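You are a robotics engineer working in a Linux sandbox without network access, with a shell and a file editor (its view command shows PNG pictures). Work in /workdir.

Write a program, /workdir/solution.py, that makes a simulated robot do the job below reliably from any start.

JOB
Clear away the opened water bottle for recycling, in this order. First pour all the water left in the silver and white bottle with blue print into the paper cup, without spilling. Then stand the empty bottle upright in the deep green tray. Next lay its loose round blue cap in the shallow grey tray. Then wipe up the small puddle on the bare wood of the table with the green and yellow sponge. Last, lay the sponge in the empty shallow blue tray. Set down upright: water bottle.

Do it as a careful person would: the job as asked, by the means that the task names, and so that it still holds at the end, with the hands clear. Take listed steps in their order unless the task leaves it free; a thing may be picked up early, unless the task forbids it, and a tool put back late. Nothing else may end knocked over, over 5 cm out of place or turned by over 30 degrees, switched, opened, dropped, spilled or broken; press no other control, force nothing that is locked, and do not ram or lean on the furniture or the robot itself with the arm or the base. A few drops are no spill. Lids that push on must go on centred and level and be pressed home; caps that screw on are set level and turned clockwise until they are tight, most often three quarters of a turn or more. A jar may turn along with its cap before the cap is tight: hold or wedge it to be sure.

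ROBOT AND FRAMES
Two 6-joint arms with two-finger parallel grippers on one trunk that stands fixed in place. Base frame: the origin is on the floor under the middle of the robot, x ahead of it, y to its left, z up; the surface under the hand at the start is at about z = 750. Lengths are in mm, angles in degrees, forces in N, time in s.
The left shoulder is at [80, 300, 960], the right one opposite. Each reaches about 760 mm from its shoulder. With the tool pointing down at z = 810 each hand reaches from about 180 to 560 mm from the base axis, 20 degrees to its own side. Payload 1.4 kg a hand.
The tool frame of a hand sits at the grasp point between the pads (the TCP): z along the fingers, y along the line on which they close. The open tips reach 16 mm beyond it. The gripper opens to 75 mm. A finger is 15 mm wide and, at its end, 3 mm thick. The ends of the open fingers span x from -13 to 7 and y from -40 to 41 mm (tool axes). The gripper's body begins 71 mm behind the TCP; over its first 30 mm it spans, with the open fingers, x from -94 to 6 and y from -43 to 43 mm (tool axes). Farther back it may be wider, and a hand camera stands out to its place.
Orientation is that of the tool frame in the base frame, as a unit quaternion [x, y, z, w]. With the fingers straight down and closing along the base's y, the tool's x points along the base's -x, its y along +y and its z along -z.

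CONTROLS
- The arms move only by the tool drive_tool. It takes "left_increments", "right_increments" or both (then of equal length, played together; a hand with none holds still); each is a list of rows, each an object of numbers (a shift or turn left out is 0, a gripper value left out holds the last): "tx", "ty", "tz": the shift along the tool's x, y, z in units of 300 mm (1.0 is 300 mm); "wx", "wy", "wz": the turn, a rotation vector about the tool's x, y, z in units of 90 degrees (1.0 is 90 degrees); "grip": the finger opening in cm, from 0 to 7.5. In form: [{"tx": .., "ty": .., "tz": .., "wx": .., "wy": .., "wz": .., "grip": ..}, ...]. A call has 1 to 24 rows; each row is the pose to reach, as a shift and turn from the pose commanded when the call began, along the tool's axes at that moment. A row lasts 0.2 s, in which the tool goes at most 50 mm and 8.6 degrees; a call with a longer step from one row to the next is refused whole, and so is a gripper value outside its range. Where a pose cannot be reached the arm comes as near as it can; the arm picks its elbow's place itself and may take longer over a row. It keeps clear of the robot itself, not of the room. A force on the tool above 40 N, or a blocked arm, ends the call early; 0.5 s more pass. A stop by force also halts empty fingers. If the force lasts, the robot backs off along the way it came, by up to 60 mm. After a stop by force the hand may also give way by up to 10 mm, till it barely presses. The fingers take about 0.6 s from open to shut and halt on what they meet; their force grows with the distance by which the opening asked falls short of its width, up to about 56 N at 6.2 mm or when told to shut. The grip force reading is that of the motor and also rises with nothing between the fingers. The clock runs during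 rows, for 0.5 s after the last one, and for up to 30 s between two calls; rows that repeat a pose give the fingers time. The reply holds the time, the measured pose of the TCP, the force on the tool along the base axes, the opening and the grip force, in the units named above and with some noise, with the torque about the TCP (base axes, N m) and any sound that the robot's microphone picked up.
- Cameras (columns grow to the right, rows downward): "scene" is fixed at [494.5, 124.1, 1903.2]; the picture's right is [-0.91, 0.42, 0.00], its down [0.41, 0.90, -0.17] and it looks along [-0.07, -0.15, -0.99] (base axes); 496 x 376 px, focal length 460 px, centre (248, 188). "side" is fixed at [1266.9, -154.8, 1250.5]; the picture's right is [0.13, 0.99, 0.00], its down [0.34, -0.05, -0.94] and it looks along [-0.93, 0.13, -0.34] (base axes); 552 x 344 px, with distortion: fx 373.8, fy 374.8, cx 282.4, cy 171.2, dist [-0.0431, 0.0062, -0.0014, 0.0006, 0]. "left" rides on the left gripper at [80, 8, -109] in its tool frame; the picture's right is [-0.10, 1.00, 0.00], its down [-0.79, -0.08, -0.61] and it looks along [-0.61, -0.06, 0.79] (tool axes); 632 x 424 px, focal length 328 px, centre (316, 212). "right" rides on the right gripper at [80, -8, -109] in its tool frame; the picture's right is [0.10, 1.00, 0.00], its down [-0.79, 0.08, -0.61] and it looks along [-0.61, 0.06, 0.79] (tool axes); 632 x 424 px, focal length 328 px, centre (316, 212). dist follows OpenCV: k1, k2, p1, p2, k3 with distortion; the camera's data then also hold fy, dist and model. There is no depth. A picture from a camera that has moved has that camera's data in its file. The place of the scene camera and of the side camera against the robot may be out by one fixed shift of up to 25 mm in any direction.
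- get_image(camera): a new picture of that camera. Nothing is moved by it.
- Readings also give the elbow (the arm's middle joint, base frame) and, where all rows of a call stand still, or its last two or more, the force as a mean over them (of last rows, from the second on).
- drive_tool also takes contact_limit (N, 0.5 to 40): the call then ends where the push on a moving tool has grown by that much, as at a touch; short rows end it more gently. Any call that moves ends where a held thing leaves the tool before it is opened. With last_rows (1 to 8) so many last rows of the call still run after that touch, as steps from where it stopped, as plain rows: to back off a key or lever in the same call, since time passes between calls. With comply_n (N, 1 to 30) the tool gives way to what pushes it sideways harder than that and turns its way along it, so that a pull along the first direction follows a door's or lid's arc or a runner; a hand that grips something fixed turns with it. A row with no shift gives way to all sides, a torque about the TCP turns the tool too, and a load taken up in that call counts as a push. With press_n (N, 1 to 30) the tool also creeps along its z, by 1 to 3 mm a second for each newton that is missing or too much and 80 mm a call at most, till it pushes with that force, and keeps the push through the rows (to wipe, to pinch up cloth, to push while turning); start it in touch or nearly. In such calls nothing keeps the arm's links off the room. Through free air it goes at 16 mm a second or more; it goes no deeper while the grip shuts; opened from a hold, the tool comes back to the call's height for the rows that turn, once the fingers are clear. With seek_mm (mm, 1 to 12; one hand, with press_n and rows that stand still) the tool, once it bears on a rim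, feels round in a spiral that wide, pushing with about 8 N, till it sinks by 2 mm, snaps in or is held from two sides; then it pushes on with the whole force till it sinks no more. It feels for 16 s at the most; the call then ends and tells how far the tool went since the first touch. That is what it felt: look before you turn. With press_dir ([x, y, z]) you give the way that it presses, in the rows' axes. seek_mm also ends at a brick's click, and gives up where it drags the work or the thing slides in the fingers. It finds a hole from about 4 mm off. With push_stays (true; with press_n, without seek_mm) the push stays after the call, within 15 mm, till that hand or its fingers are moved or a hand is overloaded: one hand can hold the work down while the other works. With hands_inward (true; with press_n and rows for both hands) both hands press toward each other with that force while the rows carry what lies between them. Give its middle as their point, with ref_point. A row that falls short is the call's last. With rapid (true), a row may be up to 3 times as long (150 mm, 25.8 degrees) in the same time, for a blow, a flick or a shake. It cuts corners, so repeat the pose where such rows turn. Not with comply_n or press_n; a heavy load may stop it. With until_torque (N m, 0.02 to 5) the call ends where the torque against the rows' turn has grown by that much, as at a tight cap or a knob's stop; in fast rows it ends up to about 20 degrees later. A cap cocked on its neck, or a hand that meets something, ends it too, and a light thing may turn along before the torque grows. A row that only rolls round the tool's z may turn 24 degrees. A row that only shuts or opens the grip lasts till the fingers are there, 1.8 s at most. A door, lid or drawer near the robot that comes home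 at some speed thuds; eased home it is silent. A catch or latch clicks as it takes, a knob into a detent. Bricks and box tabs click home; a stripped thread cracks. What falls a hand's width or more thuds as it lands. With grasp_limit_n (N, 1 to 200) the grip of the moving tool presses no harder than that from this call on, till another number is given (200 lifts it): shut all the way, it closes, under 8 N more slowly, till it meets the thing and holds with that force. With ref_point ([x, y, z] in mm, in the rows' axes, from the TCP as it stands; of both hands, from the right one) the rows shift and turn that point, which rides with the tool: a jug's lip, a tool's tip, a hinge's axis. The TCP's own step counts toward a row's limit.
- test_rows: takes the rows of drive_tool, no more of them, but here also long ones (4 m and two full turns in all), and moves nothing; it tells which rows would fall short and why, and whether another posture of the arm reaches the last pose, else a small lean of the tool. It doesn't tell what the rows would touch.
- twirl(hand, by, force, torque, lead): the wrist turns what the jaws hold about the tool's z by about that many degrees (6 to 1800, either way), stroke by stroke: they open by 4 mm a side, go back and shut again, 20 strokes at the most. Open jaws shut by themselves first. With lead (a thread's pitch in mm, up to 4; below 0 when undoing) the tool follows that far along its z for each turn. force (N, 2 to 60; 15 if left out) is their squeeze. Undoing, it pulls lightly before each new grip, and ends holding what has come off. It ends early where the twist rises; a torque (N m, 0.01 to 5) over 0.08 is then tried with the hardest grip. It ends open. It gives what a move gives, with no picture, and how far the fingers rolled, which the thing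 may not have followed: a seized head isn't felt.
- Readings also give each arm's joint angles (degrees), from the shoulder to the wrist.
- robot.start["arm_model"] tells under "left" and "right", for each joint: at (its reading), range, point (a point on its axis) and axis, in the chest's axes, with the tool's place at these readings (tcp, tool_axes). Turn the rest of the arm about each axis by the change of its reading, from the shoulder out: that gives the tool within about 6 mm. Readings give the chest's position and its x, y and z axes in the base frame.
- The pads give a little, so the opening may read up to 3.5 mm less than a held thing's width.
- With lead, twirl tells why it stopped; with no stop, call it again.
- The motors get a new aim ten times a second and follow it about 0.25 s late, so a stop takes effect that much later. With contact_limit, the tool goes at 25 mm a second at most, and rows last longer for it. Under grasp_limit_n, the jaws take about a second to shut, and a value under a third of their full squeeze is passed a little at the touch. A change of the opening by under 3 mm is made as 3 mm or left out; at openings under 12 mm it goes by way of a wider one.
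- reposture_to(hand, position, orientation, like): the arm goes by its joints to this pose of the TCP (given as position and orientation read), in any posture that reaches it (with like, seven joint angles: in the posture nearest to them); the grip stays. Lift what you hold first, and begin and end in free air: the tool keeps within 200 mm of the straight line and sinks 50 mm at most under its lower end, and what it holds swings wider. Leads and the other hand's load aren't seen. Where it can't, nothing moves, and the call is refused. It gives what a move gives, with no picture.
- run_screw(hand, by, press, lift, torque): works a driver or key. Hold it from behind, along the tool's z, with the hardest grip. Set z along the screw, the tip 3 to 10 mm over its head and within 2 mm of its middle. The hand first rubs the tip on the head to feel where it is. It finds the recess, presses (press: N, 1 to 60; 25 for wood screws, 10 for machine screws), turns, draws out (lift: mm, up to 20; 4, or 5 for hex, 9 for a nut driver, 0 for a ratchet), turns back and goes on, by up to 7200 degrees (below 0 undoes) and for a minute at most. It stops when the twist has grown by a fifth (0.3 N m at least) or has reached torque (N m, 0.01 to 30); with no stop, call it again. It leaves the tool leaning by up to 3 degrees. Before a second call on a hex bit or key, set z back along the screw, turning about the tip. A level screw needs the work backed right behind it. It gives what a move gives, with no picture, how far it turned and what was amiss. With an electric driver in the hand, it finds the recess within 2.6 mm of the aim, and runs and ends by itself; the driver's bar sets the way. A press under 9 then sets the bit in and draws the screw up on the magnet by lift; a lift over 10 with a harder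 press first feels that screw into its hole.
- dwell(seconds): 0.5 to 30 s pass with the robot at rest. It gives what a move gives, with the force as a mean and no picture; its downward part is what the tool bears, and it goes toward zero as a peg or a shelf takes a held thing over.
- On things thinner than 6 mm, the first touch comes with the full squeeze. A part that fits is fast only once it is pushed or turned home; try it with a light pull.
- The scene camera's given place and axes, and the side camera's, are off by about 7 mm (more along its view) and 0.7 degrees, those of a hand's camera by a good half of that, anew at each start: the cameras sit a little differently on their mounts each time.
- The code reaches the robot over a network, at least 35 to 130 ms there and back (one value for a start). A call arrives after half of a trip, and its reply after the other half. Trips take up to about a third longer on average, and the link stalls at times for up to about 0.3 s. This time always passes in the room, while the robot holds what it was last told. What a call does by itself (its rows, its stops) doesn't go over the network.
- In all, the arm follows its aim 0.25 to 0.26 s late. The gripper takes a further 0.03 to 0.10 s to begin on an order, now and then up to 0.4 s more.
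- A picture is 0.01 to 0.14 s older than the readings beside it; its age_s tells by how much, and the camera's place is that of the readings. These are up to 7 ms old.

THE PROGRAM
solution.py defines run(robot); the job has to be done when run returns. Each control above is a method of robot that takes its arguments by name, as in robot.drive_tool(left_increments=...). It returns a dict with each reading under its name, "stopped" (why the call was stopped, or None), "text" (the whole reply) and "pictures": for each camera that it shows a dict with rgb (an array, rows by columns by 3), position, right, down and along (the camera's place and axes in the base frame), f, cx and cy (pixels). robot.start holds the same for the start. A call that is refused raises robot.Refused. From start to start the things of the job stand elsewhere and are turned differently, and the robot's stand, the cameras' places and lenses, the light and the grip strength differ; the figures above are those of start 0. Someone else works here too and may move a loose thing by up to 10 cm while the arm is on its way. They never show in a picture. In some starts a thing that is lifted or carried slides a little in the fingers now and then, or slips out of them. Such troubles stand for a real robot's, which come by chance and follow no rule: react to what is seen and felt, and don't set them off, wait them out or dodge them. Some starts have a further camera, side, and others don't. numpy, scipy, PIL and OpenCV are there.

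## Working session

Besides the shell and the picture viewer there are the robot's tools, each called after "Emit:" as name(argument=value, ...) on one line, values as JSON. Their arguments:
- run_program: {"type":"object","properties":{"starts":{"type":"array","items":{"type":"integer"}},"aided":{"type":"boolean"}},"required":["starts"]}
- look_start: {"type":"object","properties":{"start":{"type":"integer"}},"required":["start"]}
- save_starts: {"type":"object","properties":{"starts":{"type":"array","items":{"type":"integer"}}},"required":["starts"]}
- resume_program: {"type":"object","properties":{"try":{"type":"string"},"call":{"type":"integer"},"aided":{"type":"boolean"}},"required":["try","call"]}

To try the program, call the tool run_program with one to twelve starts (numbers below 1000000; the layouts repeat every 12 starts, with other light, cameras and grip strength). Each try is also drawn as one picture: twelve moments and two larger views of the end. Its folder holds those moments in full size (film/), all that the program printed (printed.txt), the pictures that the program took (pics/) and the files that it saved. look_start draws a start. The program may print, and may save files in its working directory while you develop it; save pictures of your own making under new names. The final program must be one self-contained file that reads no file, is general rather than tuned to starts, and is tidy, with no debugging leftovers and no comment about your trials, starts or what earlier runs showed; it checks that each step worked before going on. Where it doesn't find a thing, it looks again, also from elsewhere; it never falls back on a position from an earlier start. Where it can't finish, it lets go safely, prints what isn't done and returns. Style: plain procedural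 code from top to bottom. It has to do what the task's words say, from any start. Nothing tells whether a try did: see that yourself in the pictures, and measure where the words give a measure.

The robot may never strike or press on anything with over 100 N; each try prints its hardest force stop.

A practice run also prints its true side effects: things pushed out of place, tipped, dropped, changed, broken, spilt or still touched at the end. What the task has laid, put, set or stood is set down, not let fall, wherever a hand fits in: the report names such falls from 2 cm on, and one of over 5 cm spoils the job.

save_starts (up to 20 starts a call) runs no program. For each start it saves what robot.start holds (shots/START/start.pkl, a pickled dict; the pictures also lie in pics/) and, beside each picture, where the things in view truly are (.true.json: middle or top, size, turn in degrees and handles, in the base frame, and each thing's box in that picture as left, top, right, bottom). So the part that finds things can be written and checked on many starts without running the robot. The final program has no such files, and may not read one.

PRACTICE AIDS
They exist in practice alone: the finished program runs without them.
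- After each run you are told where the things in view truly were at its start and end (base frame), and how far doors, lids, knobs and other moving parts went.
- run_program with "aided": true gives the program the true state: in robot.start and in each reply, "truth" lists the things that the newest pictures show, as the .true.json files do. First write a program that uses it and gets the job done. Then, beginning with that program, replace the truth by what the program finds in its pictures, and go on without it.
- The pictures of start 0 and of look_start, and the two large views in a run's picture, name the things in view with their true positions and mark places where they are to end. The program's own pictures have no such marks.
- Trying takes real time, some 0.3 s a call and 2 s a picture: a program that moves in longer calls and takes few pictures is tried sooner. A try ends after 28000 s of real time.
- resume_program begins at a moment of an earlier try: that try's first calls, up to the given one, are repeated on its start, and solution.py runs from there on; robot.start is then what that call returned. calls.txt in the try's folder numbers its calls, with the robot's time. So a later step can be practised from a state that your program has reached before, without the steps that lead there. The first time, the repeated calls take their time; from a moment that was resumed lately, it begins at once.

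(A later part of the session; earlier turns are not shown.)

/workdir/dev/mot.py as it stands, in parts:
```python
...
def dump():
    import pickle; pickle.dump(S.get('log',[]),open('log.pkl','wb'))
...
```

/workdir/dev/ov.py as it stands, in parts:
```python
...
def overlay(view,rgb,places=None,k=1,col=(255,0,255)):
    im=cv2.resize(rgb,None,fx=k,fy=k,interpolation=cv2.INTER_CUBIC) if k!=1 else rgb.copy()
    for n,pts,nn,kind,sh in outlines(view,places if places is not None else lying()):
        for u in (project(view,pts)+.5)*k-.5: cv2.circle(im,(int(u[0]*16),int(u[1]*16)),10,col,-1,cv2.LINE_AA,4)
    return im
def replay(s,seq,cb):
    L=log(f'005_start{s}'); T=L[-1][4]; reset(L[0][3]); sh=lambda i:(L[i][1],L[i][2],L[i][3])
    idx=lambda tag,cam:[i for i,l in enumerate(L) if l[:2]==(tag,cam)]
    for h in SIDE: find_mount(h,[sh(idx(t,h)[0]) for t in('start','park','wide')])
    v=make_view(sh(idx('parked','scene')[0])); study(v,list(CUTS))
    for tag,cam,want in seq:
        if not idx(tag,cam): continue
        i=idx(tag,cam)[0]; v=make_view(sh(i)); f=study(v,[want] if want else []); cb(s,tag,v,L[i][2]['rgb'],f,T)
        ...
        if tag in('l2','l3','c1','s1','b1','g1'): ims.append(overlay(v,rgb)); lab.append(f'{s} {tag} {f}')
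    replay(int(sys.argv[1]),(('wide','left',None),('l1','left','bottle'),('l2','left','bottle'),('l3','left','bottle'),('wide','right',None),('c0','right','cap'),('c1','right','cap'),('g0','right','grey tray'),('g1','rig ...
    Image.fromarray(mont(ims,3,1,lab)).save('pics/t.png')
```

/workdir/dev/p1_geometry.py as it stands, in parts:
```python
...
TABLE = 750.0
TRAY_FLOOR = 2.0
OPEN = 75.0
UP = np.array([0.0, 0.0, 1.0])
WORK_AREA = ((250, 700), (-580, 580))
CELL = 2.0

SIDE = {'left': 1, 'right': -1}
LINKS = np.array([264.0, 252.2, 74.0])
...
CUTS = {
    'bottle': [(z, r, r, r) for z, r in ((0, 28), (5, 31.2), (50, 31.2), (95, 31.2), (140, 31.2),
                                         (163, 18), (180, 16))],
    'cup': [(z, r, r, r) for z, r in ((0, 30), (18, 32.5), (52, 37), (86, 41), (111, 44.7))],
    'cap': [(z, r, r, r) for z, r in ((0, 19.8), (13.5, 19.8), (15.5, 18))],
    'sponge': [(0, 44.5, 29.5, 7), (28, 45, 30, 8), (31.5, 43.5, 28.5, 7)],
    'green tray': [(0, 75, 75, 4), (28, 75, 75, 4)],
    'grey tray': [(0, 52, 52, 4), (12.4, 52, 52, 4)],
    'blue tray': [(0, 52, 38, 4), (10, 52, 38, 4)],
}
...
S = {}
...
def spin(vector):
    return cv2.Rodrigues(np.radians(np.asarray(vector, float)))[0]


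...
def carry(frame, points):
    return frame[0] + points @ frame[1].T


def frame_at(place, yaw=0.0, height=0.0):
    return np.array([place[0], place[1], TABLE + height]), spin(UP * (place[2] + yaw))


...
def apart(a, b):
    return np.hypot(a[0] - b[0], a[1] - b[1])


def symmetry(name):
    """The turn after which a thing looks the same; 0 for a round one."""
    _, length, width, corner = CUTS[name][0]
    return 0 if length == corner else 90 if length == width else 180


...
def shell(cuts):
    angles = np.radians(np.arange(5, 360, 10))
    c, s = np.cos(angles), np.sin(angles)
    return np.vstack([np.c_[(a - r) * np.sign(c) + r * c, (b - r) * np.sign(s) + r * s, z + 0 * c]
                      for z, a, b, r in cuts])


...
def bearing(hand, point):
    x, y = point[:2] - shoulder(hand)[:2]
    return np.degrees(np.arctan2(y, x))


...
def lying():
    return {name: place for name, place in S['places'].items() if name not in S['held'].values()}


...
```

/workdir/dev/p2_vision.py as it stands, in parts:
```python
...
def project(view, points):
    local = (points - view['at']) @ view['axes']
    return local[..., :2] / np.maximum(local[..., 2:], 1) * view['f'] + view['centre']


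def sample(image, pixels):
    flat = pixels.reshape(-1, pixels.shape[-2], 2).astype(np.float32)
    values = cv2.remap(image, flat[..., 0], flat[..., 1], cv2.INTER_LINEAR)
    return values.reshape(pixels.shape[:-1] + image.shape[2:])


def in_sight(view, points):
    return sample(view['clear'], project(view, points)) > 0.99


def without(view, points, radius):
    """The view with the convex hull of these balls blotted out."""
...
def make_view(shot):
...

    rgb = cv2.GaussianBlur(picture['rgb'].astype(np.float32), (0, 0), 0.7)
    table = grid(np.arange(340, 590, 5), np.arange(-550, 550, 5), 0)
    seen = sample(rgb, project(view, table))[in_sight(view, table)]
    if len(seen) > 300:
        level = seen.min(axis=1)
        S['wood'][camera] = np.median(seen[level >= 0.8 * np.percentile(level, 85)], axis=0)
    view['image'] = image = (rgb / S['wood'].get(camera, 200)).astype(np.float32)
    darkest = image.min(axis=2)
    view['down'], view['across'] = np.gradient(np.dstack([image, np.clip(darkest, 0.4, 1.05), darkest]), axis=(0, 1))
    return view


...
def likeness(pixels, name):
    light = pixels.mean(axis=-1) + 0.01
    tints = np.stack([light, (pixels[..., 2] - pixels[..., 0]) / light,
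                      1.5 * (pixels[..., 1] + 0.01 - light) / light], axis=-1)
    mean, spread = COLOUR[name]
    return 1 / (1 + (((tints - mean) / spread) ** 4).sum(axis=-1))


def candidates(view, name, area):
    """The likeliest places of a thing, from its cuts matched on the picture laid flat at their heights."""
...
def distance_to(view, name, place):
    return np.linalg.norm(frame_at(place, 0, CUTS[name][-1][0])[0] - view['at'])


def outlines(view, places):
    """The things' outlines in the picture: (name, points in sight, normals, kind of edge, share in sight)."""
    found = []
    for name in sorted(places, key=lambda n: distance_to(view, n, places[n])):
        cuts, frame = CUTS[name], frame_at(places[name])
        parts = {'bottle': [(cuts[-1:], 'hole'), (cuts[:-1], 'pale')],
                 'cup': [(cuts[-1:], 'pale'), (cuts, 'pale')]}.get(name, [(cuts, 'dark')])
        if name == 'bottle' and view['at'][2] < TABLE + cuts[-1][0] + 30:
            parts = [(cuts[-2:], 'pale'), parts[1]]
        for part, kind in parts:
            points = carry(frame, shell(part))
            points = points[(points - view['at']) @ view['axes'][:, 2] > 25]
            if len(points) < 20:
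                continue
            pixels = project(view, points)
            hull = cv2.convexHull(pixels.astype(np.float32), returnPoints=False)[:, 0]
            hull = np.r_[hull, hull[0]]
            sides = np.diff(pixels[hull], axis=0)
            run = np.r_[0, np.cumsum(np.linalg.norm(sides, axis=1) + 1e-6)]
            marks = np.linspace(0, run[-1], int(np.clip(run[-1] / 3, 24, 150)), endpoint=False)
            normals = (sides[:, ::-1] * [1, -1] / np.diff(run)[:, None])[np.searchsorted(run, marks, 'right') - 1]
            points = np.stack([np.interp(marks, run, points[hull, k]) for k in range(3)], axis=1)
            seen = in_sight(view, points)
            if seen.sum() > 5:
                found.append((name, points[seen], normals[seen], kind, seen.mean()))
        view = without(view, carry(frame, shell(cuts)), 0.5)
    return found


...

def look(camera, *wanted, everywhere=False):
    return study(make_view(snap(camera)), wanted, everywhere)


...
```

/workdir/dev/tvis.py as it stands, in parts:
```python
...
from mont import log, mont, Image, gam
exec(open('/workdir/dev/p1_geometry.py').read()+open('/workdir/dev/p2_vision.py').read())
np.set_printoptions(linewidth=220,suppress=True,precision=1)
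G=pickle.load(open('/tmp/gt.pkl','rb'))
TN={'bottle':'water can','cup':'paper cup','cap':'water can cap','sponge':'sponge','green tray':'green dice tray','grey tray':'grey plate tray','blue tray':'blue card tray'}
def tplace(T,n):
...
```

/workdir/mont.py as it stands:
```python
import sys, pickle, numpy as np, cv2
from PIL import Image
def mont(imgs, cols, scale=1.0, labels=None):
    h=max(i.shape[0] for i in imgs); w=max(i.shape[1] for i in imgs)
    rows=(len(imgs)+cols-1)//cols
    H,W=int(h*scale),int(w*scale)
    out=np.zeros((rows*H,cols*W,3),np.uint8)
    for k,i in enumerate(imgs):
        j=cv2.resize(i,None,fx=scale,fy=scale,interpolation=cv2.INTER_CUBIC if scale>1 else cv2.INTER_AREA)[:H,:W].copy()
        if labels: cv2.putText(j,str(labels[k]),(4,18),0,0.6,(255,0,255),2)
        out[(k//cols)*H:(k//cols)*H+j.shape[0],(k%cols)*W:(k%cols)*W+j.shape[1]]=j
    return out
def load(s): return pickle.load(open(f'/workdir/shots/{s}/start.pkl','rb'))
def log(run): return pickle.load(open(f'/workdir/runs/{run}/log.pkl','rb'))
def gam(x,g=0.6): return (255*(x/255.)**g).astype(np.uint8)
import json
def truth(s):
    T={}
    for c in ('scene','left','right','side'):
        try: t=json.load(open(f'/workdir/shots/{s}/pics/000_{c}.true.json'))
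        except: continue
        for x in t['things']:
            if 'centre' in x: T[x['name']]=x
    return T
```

View /workdir/pics/t.png

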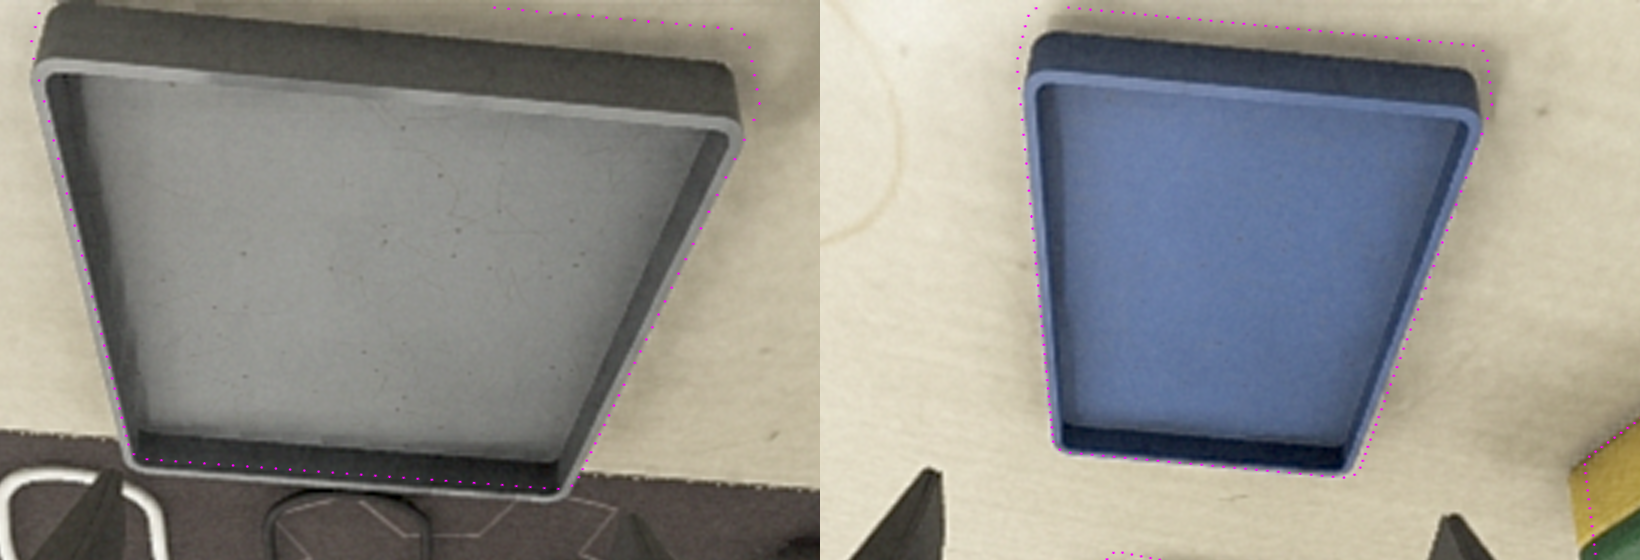

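```bash
cd /workdir && cat > /tmp/z.py <<'EOF'
from mont import *
L=log('004_start0'); print([(l[0],l[1][0]) for l in L])
want=[('held','left'),('tau90','left'),('over','left'),('c4','right'),('c6','right'),('s4','right'),('w4','right'),('b1b','right'),('b3','right')]
ims=[];lab=[]
for w in want:
    for l in L:
        if l[:2]==w: ims.append(gam(l[2]['rgb'],.8)); lab.append(w[0]); break
Image.fromarray(mont(ims,3,.85,lab)).save('pics/t.png')
EOF
./py /tmp/z.py
```

```text
[('start', 'l'), ('start', 'r'), ('parked', 's'), ('l1', 'l'), ('l3', 'l'), ('l4b', 'l'), ('l5b', 'l'), ('held', 'l'), ('held', 's'), ('lift', 'l'), ('lift', 's'), ('watch', 'r'), ('p0', 'l'), ('tau50', 'r'), ('tau50', 'l'), ('tau70', 'r'), ('tau70', 'l'), ('tau80', 'r'), ('tau80', 'l'), ('tau90', 'r'), ('tau90', 'l'), ('tau100', 'r'), ('tau100', 'l'), ('tau115', 'r'), ('tau115', 'l'), ('tau135', 'r'), ('tau135', 'l'), ('tau135', 'r'), ('tau135', 'l'), ('poured', 's'), ('poured', 's'), ('back', 's'), ('over', 'l'), ('low', 'l'), ('touch', 'l'), ('away', 'l'), ('away2', 'l'), ('c0', 'r'), ('c1b', 'r'), ('c2', 'r'), ('c3', 'r'), ('c4', 'r'), ('c5', 'r'), ('c6', 'r'), ('c7', 'r'), ('c8', 'r'), ('s0', 'r'), ('s1b', 'r'), ('s2b', 'r'), ('s3', 'r'), ('s3', 's'), ('s4', 'r'), ('w0', 'r'), ('w1', 'r'), ('w2', 'r'), ('w30', 'r'), ('w31', 'r'), ('w32', 'r'), ('w33', 'r'), ('w4', 'r'), ('w4', 's'), ('b0', 'r'), ('b1b', 'r'), ('b2', 'r'), ('b3', 'r'), ('end', 's')]
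```

View /workdir/pics/t.png

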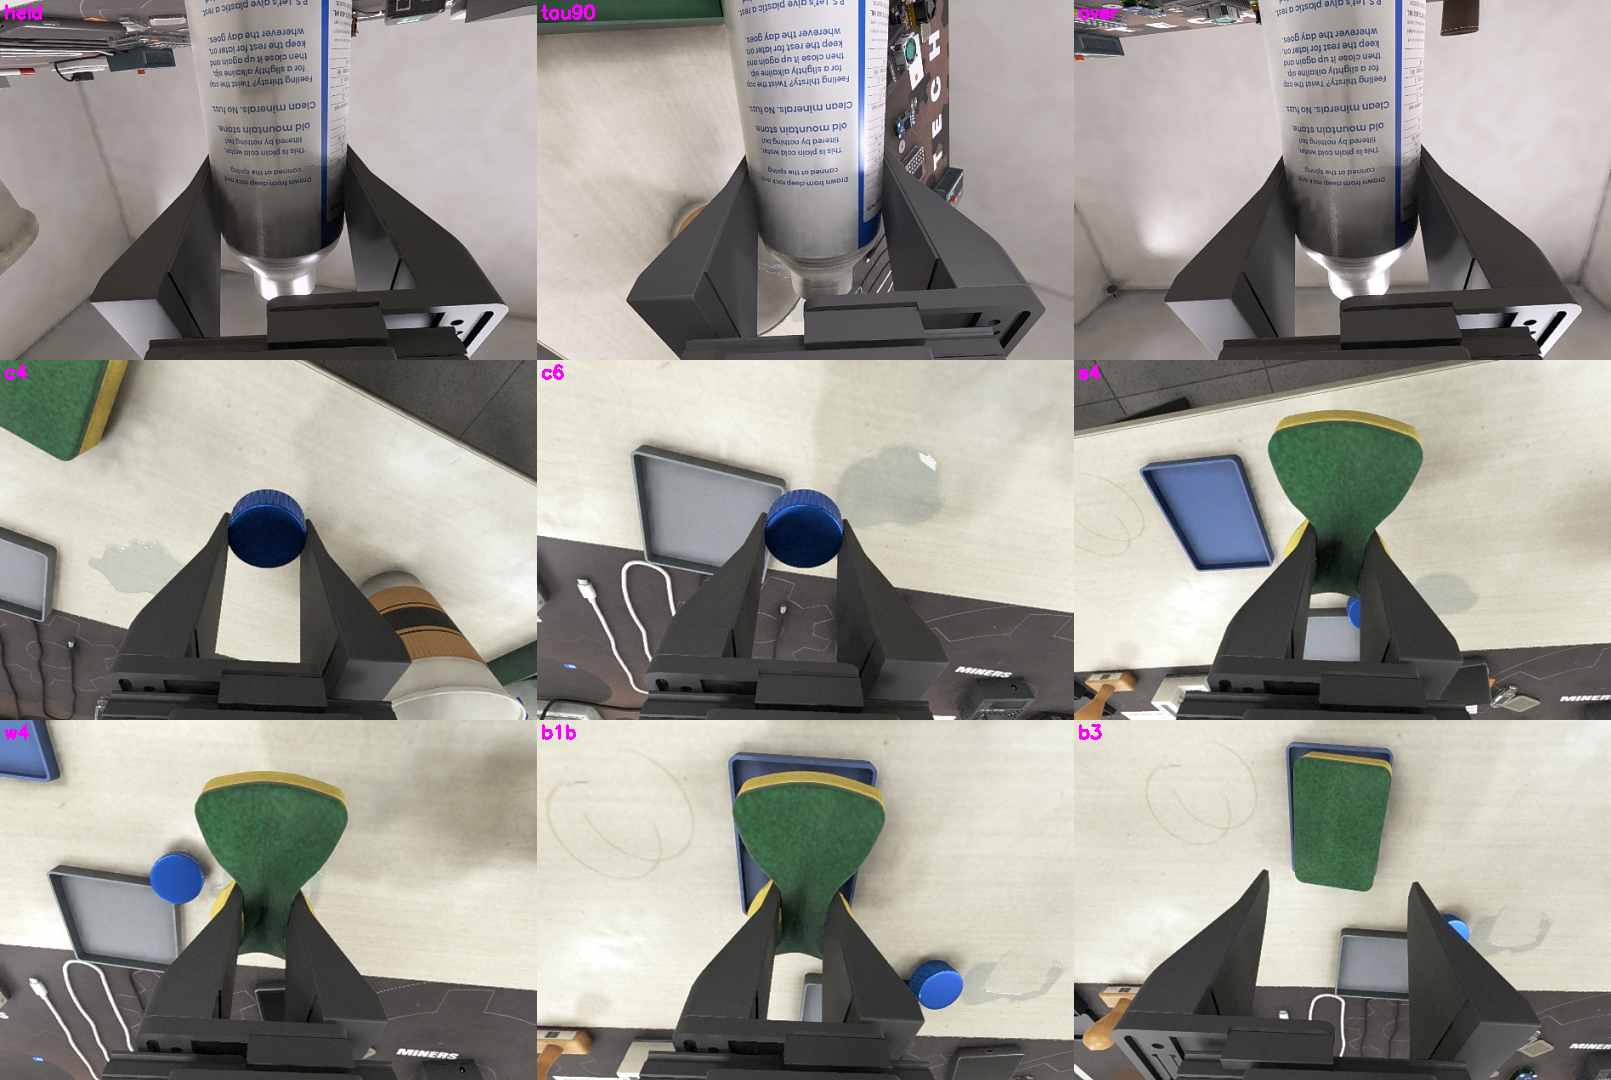

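```bash
cd /workdir && cat > /tmp/edit.py <<'EOF'
s=open('/workdir/dev/p2_vision.py').read()
a=s.index('def outlines(view, places):'); b=s.index('def look(camera')
new='''def edges_of(name, above):
    """A thing's edges: the cuts they go round, the colour that brightens outward, a rim's width."""
    cuts = CUTS[name]
    height, length, width, corner = cuts[-1]
    if name == 'bottle':
        mouth = [(height, 14.5, 14.5, 14.5)]
        return [(mouth, RED, 0) if above else (cuts[-2:], ANY, 0), (cuts[:-1], ANY, 0)]
    if name == 'cup':
        return [(cuts[-1:], ANY, 0), (cuts, ANY, 0)]
    if 'tray' in name:
        return [([(height, length - WALL, width - WALL, corner - WALL)], RED, WALL), (cuts, RED, 0)]
    return [(cuts, BLUE if name == 'sponge' else RED, 0)]


def outline(view, name, frame):
    """Edge points in sight as rows (x, y, z, normal in the picture, colour, rim in pixels), and their share."""
    rows, top = [np.zeros((0, 7))], CUTS[name][-1][0]
    for cuts, colour, rim in edges_of(name, ((view['at'] - frame[0]) @ frame[1])[2] > top + 25):
        points = shell(cuts)
        points = points[(carry(frame, points) - view['at']) @ view['axes'][:, 2] > 25]
        if len(points) < 20:
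            continue
        pixels = project(view, carry(frame, points))
        hull = cv2.convexHull(pixels.astype(np.float32), returnPoints=False)[:, 0]
        hull = np.r_[hull, hull[0]]
        sides = np.diff(pixels[hull], axis=0)
        run = np.r_[0, np.cumsum(np.linalg.norm(sides, axis=1) + 1e-6)]
        marks = np.linspace(0, run[-1], int(np.clip(run[-1] / 3, 30, 120)), endpoint=False)
        normals = (sides[:, ::-1] * [1, -1] / np.diff(run)[:, None])[np.searchsorted(run, marks, 'right') - 1]
        points = np.stack([np.interp(marks, run, points[hull, k]) for k in range(3)], axis=1)
        beyond = project(view, carry(frame, points * [1 + rim / cuts[0][1], 1 + rim / cuts[0][2], 1]))
        widths = ((beyond - project(view, carry(frame, points))) * normals).sum(axis=1)
        own = points[:, 2] < 1 if 'tray' in name and not rim else slice(None)
        rows.append(np.c_[points, normals, np.full(len(marks), colour), widths][own])
    rows = np.vstack(rows)
    seen = in_sight(view, carry(frame, rows[:, :3])) if len(rows) else np.zeros(0, bool)
    return rows[seen], seen.sum() / max(len(seen), 1)


def slopes(view, frame, rows, offsets):
    """The picture's slope across and along an outline, at these pixel offsets from it."""
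    normals = rows[:, None, 3:5]
    pixels = project(view, carry(frame, rows[:, :3]))[:, None] + offsets[..., None] * normals
    gx, gy = sample(view['across'], pixels), sample(view['down'], pixels)
    return gx * normals[..., :1] + gy * normals[..., 1:], gy * normals[..., :1] - gx * normals[..., 1:]


def match(view, frame, rows, reach):
    """For each edge point, the best edge within reach: (points, normals, where it lies, trust, span)."""
    points = carry(frame, rows[:, :3])
    span = max(reach * view['f'] / np.linalg.norm(points.mean(axis=0) - view['at']), reach / 2 + 1)
    offsets = np.linspace(-span, span, 41)
    gains = []
    for colours, extra in ((rows[:, 5], 0), (np.full(len(rows), ANY), rows[:, 6:])):
        across, along = slopes(view, frame, rows, offsets + extra)
        plain = (np.linalg.norm(across, axis=2) - np.linalg.norm(along, axis=2)) / 1.7
        gain = np.dstack([across - abs(along), plain])[np.arange(len(rows)), :, colours.astype(int)]
        gains.append(np.sqrt(np.maximum(gain, 0)))
    gain = gains[0] + gains[1] * (rows[:, 6:] > 0)
    pick = np.argmax(gain * np.exp(-0.6 * (offsets / span) ** 2), axis=1)
    trust = np.minimum(gain[np.arange(len(pick)), pick] / 0.15, 1) ** 2 * min(0.5, 40 / len(pick))
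    return rows[:, :3], rows[:, 3:5], (project(view, points) * rows[:, 3:5]).sum(axis=1) + offsets[pick], trust, span


def solve(x, spread, state, matches, loose=()):
    """A step towards the x for which state(x), a view and the things' frames, meets the matches."""
    def misfit(x):
        view, frames = state(x)
        return np.concatenate([(project(view, carry(frame, points)) * normals).sum(axis=1) - target
                               for frame, (points, normals, target, *_) in zip(frames, matches)])

    gap = misfit(x)
    effect = np.stack([(misfit(x + step) - gap) * 100 for step in np.eye(len(x)) / 100], axis=1)
    trust = np.concatenate([m[3] for m in matches])
    span = np.concatenate([np.full(len(m[3]), m[4]) for m in matches])
    step, belief = np.zeros(len(x)), np.array(spread) ** -2.0
    for soft in (20, 1.2, 0.7, 0.4, 0.3, 0.3):
        weight = trust / (1 + ((gap + effect @ step) / (soft * span)) ** 2) ** 2
        for i in loose:
            belief[i:i + 2] = spread[i] ** -2.0 / (1 + (np.hypot(*(x + step)[i:i + 2]) / (60 * soft)) ** 2) ** 2
        step = -np.linalg.solve(effect.T @ (effect * weight[:, None]) + np.diag(belief),
                                effect.T @ (weight * gap) + belief * x)
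    return x + step


def nudged(view, x):
    """The view after a shift of its hand, and a turn about the fingertips."""
    turn = spin(x[3:6])
    return {**view, 'at': view['pivot'] + turn @ (view['at'] - view['pivot']) + x[:3], 'axes': turn @ view['axes']}


def refine(view, name, place):
    """Fit a thing's place, with the camera's height and tilt, to the edges round it."""
    def state(x):
        return nudged(view, np.r_[0, 0, x[:3], 0]), [frame_at(place + x[3:])]

    doubt = S['doubt'][view['camera']]
    x, spread = np.zeros(6), [7 * doubt, doubt, doubt, 20, 20, 20 if symmetry(name) else 0.001]
    for reach in (7, 4, 2, 1.2, 1.2):
        now, (frame,) = state(x)
        rows, share = outline(now, name, frame)
        if len(rows) < 12:
            return None
        pairs = match(now, frame, rows, reach)
        x = solve(x, spread, state, [pairs])
    now, (frame,) = state(x)
    quality = evidence(now, name, frame, rows) - 0.015 * ((x[:3] / spread[:3]) ** 2).sum()
    return {'view': now, 'place': place + x[3:], 'match': pairs, 'quality': quality, 'share': share}


def evidence(view, name, frame, rows):
    """How well edges and colour bear a thing out, from 0 to 1."""
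    support = []
    for extra in (0, rows[:, 6:]):
        across, along = [(g ** 2).mean(axis=(1, 2)) for g in slopes(view, frame, rows, np.r_[-0.5, 0.5] + extra)]
        support.append(np.mean((across - 2 * along) / (across + 2 * along + 1e-4)))
    height, length, width, _ = CUTS[name][-1]
    top = carry(frame, np.vstack([shell([(height, length * k, width * k, width * k * (length == width))])
                                  for k in (0.3, 0.55, 0.75)]))
    seen = in_sight(view, top) & (view['at'][2] > TABLE + height + 30)
    colour = likeness(sample(view['image'], project(view, top))[seen], name).mean() if seen.sum() > 8 else 0.6
    return np.mean(support) * min(colour / 0.6, 1)


def spot(view, name, area, thorough):
    """The best fit of a thing in a view, or None. It is sought in the area if it isn't where it was."""
    last, fits = S['places'].get(name), []
    if last is not None:
        round_it = shell([(0, 9, 9, 9)])[::6] if thorough else np.zeros((0, 3))
        fits = [refine(view, name, start) for start in (last, *(last + round_it))]
    if area and not any(fit and fit['quality'] * fit['share'] ** 0.25 > 0.58 for fit in fits):
        fits += [fit for fit in (refine(view, name, start) for start in candidates(view, name, area))
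                 if fit and fit['quality'] > 0.5 and fit['share'] > 0.35]
    fits = [fit for fit in fits if fit and fit['quality'] > 0.42 and fit['share'] > 0.18]
    return max(fits, key=lambda fit: fit['quality'] * fit['share'] ** 0.25, default=None)


def study(view, wanted=(), everywhere=False):
    """Bring the places of the things in a view, and its hand's error, up to date; returns their names."""
    camera, known = view['camera'], lying()
    names = [name for name in CUTS if name not in S['held'].values() and (name in known or name in wanted)]
    names.sort(key=lambda n: distance_to(view, n, known[n]) if n in known else -CUTS[n][-1][0])
    fits, rest = {}, view
    for name in names:
        area, fit, place = WORK_AREA, None, known.get(name)
        if name in known and not (everywhere and name in wanted):
            steep = apart(place, view['at']) < 2 * (view['at'][2] - TABLE - CUTS[name][-1][0] / 2)
            area = [(v - 140, v + 140) for v in place[:2]] if steep else None
        if name in wanted or area and outline(rest, name, frame_at(place))[1] > 0.55:
            fit = spot(rest, name, area, camera != 'scene')
        if fit:
            fits[name], place = fit, fit['place']
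        if place is not None:
            seen_by = {**(fit['view'] if fit else view), 'clear': rest['clear']}
            rest = {**rest, 'clear': without(seen_by, carry(frame_at(place), shell(CUTS[name])), 1)['clear']}
    if not fits:
        return []

    def state(x):
        return nudged(view, x), [frame_at(place) for place in anchors + x[6:].reshape(-1, 3)]

    found = np.array([fit['place'] for fit in fits.values()])
    anchors = np.array([np.r_[known.get(name, place)[:2], place[2]] for name, place in zip(fits, found)])
    doubt = S['doubt'][camera]
    spread = np.concatenate([doubt * np.r_[7, 7, 7, 1, 1, 0.7]]
                            + [[5, 5, 20] if name in known and camera != 'scene' else [999, 999, 20] for name in fits])
    x = np.r_[np.zeros(6), (found - anchors).ravel()]
    for _ in range(3):
        x = solve(x, spread, state, [fit['match'] for fit in fits.values()], range(6, len(x), 3))
    view.update(nudged(view, x))
    if camera != 'scene':
        S['shift'][camera] = S['shift'][camera] + x[:3]
        S['tilt'][camera] = S['tilt'][camera] + x[3:6] @ spin(UP * bearing(camera, view['pivot']))
        S['doubt'][camera] = 1.0
    for name, place in zip(fits, anchors + x[6:].reshape(-1, 3)):
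        if name in known and symmetry(name):
            place[2] -= symmetry(name) * round((place[2] - known[name][2]) / symmetry(name))
        if camera == 'scene' or name in wanted or apart(place, known[name]) > 20:
            S['places'][name] = place * [1, 1, symmetry(name) > 0]
    return list(fits)


'''
s=s[:a]+new+s[b:]
s=s.replace("""    darkest = image.min(axis=2)
    view['down'], view['across'] = np.gradient(np.dstack([image, np.clip(darkest, 0.4, 1.05), darkest]), axis=(0, 1))
""","""    view['down'], view['across'] = np.gradient(image - 0.7 * cv2.GaussianBlur(image, (0, 0), 3), axis=(0, 1))
""")
open('/workdir/dev/p2_vision.py','w').write(s)
s=open('/workdir/dev/p1_geometry.py').read()
s=s.replace("TRAY_FLOOR = 2.0\n","TRAY_FLOOR = 2.0\nWALL = 3.0\n").replace("CELL = 2.0\n","CELL = 2.0\nRED, BLUE, ANY = 0, 2, 3\n")
s=s.replace("(0, 75, 75, 4), (28, 75, 75, 4)","(0, 75, 75, 5), (28, 75, 75, 5)").replace("(0, 52, 52, 4), (12.4, 52, 52, 4)","(0, 52, 52, 5), (12, 52, 52, 5)").replace("(0, 52, 38, 4), (10, 52, 38, 4)","(0, 52, 38, 5), (10, 52, 38, 5)")
open('/workdir/dev/p1_geometry.py','w').write(s)
s=open('/workdir/dev/ov.py').read()
s=s.replace("""    for n,pts,nn,kind,sh in outlines(view,places if places is not None else lying()):
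""","""    for n,pl in (places if places is not None else lying()).items():
        rows,sh=outline(view,n,frame_at(pl)); pts=carry(frame_at(pl),rows[:,:3])
""")
open('/workdir/dev/ov.py','w').write(s)
EOF
./py /tmp/edit.py; cat > dev/all.sh <<'EOF'
cd /workdir; ./py dev/$1 12 13 14 15 16 17 > /tmp/a.txt 2>&1 & ./py dev/$1 18 19 20 21 22 23 > /tmp/b.txt 2>&1; wait; cat /tmp/a.txt /tmp/b.txt
EOF
chmod +x dev/all.sh; dev/all.sh tvis.py | sed 's/mount .* missing/missing/; s/puddle.*//; s/| shift.*\(.. *\)$/\1/'
```

```text
12 missing set() scene shift [-3.9 -3.4] res [2.  1.  6.1 2.3 0.2 1.5 2.6] 
    wide:3 l1:3(1.9,-0) l2:1(0.9,-4) l3:0 MISS wide:5 watch:4(0.6,-0) watch:7 c0:2(1.4,-1) c1:1(0.5,-5) g0:1(1.4,-13) g1:1(1.4,-8) s0:4(3.1,-7) s1:3(2.7,-14) b0:3(1.2,-12) b1:1(1.2,-10) 10
13 missing set() scene shift [-17.6  14.7] res [0.6 1.3 5.6 3.7 1.  0.4 1.6] 
    wide:3 l1:5(0.5,-3) l2:3(0.9,-3) l3:1 wide:5 watch:5(1.4,4) watch:7 c0:2(0.2,-6) c1:1(0.6,-1) g0:1(1.5,-14) g1:1(1.9,-5) s0:4(0.8,-4) s1:2(1.6,-10) b0:2(1.9,-10) b1:2(1.2,-7)  8
14 missing set() scene shift [10.8  1.6] res [5.7 2.7 5.3 7.3 4.1 3.2 5.7] 
    wide:3 l1:3(1.8,11) l2:1 MISS l3:0 MISS wide:5 watch:4(1.8,1) watch:6 c0:2(2.5,-6) c1:1(0.7,-2) g0:1(1.9,-6) g1:1(6.3,11) s0:2(2.4,-11) s1:2(3.2,-12) b0:1(1.8,-11) b1:1(1.2,-5)  7
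15 missing set() scene shift [12.  1.] res [0.6 5.5 2.5 3.8 0.5 4.1 4.9] 
    wide:3 l1:5(1.5,3) l2:3(1.0,-3) l3:0 MISS wide:5 watch:5(4.1,3) watch:5 c0:3(2.9,-5) c1:2(1.5,-8) g0:1(1.4,-14) g1:1(1.5,-9) s0:2(2.9,-16) s1:2(0.7,-4) b0:4(1.1,-11) b1:2(0.3,-4)  8
16 missing {'bottle'} scene shift [ 0.6 -0.6] res [0.3 2.5 4.1 2.  0.6 0.7] 
    wide:2 l1:4(4.3,1) l2:2(1.6,2) l3:0 MISS wide:5 watch:4(4.4,10) watch:7 c0:3(1.6,-5) c1:1(0.2,-1) g0:1(1.5,-13) g1:1(1.5,-8) s0:1(0.6,-4) s1:1(0.7,-4) b0:2(1.9,-8) b1:2(1.0,-1)  9
17 missing set() scene shift [4.7 7.9] res [4.  1.2 4.3 6.2 1.5 1.2 2.3] 
    wide:3 l1:4(0.5,-2) l2:2(4.4,3) l3:0 MISS wide:4 watch:4(5.4,-22) watch:7 c0:2(0.6,-4) c1:1(0.6,-5) g0:1(1.8,-6) g1:1(1.6,-5) s0:3(2.2,12) s1:2(1.1,-3) b1:1(1.1,-12)  9
18 missing set() scene shift [-6.5 -5. ] res [2.  1.8 1.7 1.1 0.5 2.5 2.5] 
    wide:2 l1:4(1.1,3) l2:2(0.8,-2) l3:0 MISS wide:4 watch:4(3.9,-8) watch:7 c0:1(0.4,-8) c1:1(0.9,-5) g0:1(3.1,-0) g1:1(1.6,-4) s0:3(0.2,-4) s1:1(0.6,-3) b0:1(1.2,-22) b1:1(1.4,-6)  9
19 missing set() scene shift [ 17.7 -25. ] res [0.9 4.1 1.4 2.8 1.5 1.4 0.9] 
    wide:4 l1:4(1.5,4) l2:3(1.4,3) l3:0 MISS wide:5 watch:5(3.3,-8) watch:7 c0:3(0.4,-10) c1:1(0.3,-1) g0:1(1.6,-8) g1:1(1.2,-4) s0:3(1.3,-12) s1:1(1.5,-11) b0:1(1.2,-17) b1:2(2.1,-8) 11
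20 missing {'bottle'} scene shift [ 5.4 -3.9] res [2.5 2.  2.7 1.1 0.2 0.6] 
    wide:3 l1:3 MISS l2:1 MISS l3:0 MISS wide:5 watch:4(3.2,-4) watch:6 c0:2(0.5,-12) c1:1(0.0,-0) g0:1(1.7,-8) g1:1(1.2,-8) s0:3(1.8,-12) s1:1(1.0,-6) b0:1(1.6,-17) b1:1(1.1,-15)  9
21 missing set() scene shift [-27.    7.4] res [4.4 3.2 1.4 5.7 0.  5.9 7.2] 
    wide:3 l1:3(0.9,-2) l2:2(1.3,-2) l3:0 MISS wide:5 watch:5(0.7,-6) watch:5 c0:2(0.7,1) c1:1(0.1,-2) g0:1(1.5,-12) g1:1(1.7,-4) s0:3(2.4,-7) s1:2(3.4,-14) b0:1(1.4,-7) b1:1(2.1,-11)  9
22 missing set() scene shift [-33.1   2. ] res [3.2 0.8 6.1 4.6 0.5 1.5 2.4] 
    wide:3 l1:3(1.1,2) l2:2(0.2,-0) l3:0 MISS wide:5 watch:5(0.3,-3) watch:7 c0:2(0.7,1) c1:1(0.7,-1) g0:1(1.9,-8) g1:1(1.6,-4) s0:3(1.4,-4) s1:3(2.1,-10) b0:3(1.1,-18) b1:2(1.8,-12) 10
23 missing set() scene shift [ -6.7 -19.5] res [ 5.2  0.4  9.3 11.5  2.3  5.7  8.5] 
    wide:3 l1:2(0.3,1) l2:2(1.4,3) l3:0 MISS wide:5 watch:4(1.3,-2) watch:7 c0:1(0.5,-6) c1:1(1.3,-4) g0:1(1.4,-13) g1:1(1.4,-8) s0:2(0.5,-1) s1:1(0.6,-4) b0:3(1.4,-17) b1:1(1.3,-9)  8
```

```bash
cd /workdir && cat > /tmp/z.py <<'EOF'
from ov import *
ims=[];lab=[]
def cb(s,tag,v,rgb,f,T):
    if tag in('b1','g1','s1','c1'):
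        im=overlay(v,gam(rgb,.7),k=3); ims.append(im[:620,560:1380]); lab.append(tag)
replay(int(sys.argv[1]),(('wide','right',None),('c0','right','cap'),('c1','right','cap'),('g0','right','grey tray'),('g1','right','grey tray'),('s0','right','sponge'),('s1','right','sponge'),('b0','right','blue tray'),('b1','right','blue tray')),cb)
Image.fromarray(mont(ims,2,1,lab)).save('pics/t.png')
EOF
./py /tmp/z.py 22
```

```text
(no output)
```

View /workdir/pics/t.png

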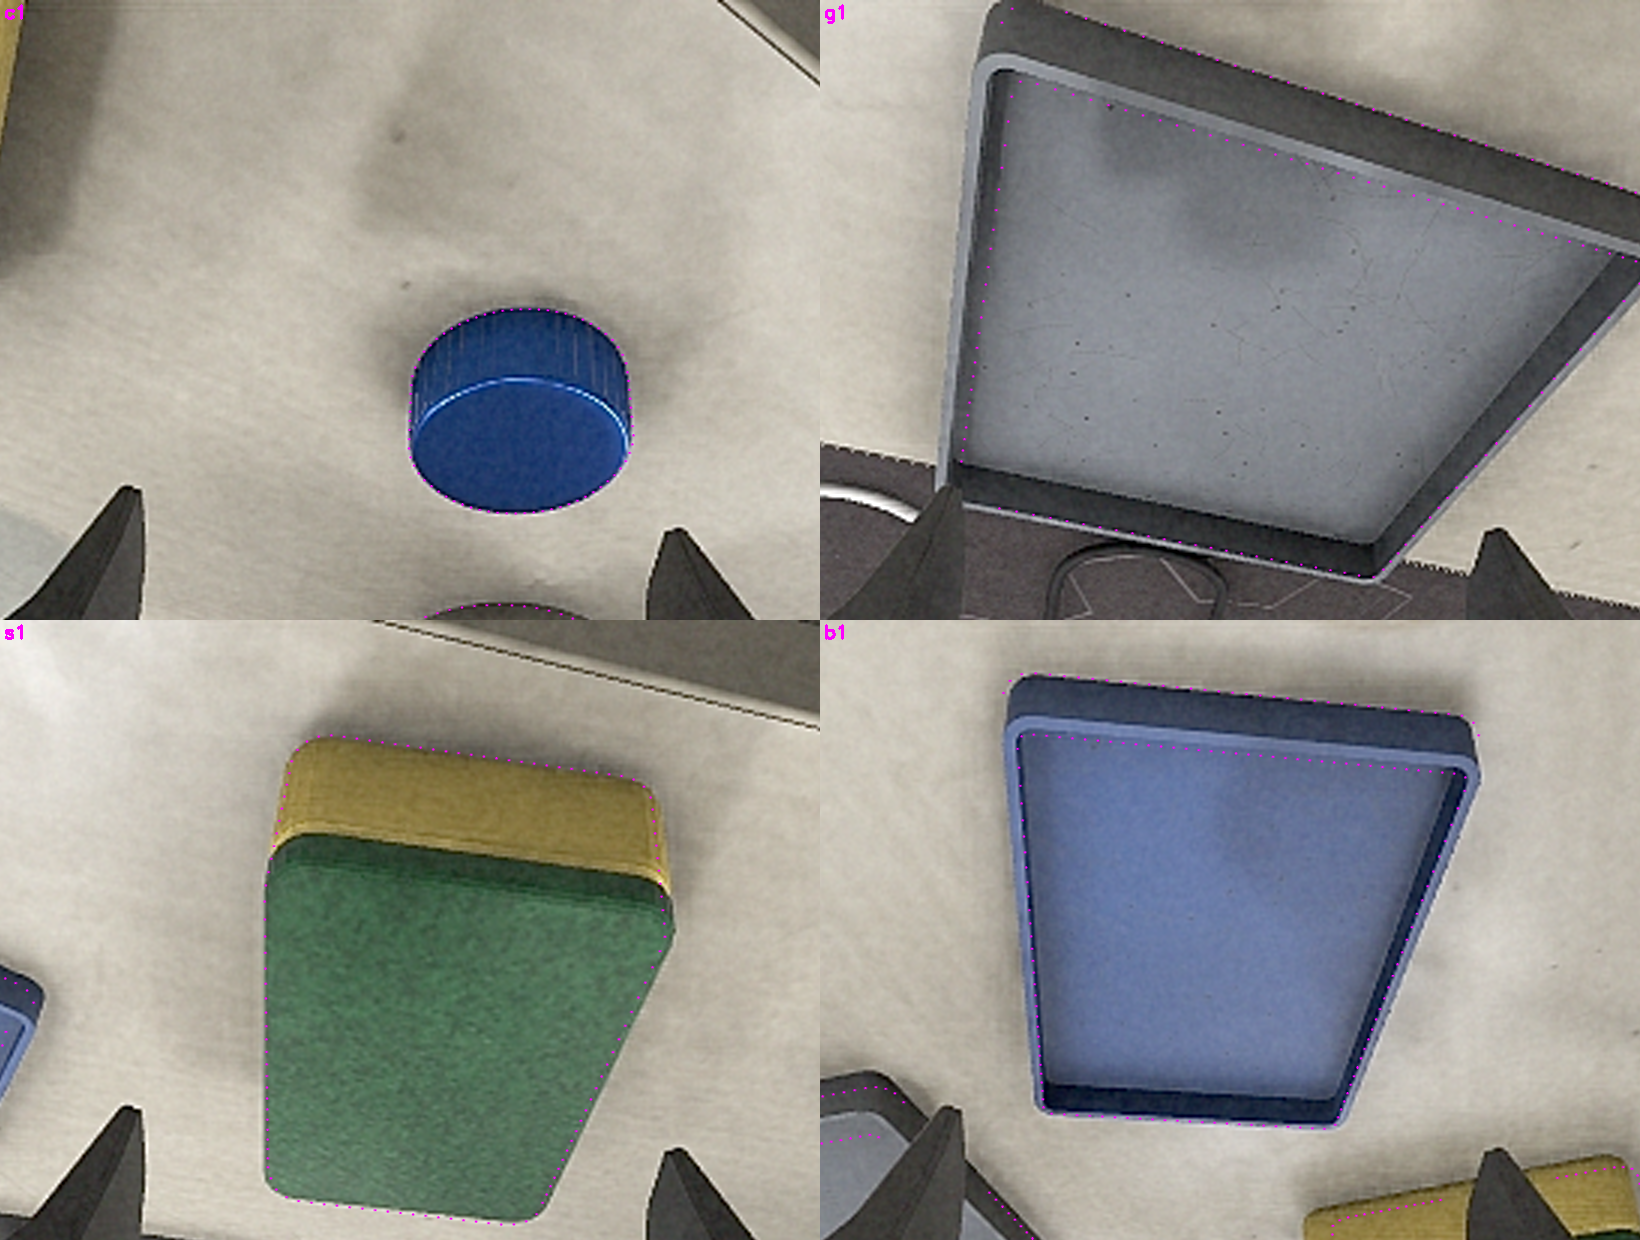

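```bash
cd /workdir && cat > /tmp/z.py <<'EOF'
import tvis
from tvis import *
from ov import replay
V=[]
def cb(s,tag,v,rgb,f,T):
    n={'g1':'grey tray','b1':'blue tray','l1':'green tray','s1':'sponge','c1':'cap'}.get(tag)
    if n in f: V.append((s,n,dict(v),S['places'][n].copy()))
for s in (12,13,15,16,19,21,22,23):
    replay(s,(('wide','right',None),('c0','right','cap'),('c1','right','cap'),('g0','right','grey tray'),('g1','right','grey tray'),('s0','right','sponge'),('s1','right','sponge'),('b0','right','blue tray'),('b1','right','blue tray')),cb)
pickle.dump(V,open('/tmp/V.pkl','wb'))
S['doubt']['right']=2.5
for n,(a,b,h0) in {'grey tray':(52,52,12),'blue tray':(52,38,10)}.items():
  for wall in (1.8,2.1,2.4,2.7,3):
    out=[]
    for h in (h0-1,h0-.5,h0,h0+.5):
        tvis.WALL=wall; CUTS[n]=[(0,a,b,5),(h,a,b,5)]; q=[];r=[];d=[]
        for s,m,v,p in V:
            if m!=n: continue
            f=max((refine(v,n,p+o) for o in ([0,0,0],[3,0,0],[-3,0,0],[0,3,0],[0,-3,0])),key=lambda f:f['quality']); pts,nn,tg,tr,sp=f['match']
            e=(project(f['view'],carry(frame_at(f['place']),pts))*nn).sum(1)-tg; q.append(f['quality']); r.append(np.average(np.minimum(abs(e),1.5),weights=tr))
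        out.append(f'{np.mean(q):.3f}/{np.mean(r):.2f}')
    print(n,wall,*out)
EOF
./py /tmp/z.py
```

```text
grey tray 1.8 0.878/0.32 0.885/0.19 0.886/0.14 0.881/0.20
grey tray 2.1 0.876/0.26 0.881/0.15 0.882/0.13 0.875/0.23
grey tray 2.4 0.869/0.23 0.872/0.15 0.871/0.18 0.863/0.29
grey tray 2.7 0.856/0.21 0.859/0.17 0.850/0.23 0.833/0.31
grey tray 3 0.783/0.30 0.786/0.28 0.778/0.26 0.775/0.33
blue tray 1.8 0.914/0.23 0.919/0.15 0.923/0.11 0.921/0.15
blue tray 2.1 0.917/0.20 0.921/0.13 0.921/0.12 0.916/0.19
blue tray 2.4 0.909/0.17 0.911/0.12 0.911/0.16 0.904/0.25
blue tray 2.7 0.898/0.16 0.897/0.15 0.888/0.21 0.873/0.30
blue tray 3 0.859/0.21 0.850/0.23 0.832/0.27 0.813/0.30
```

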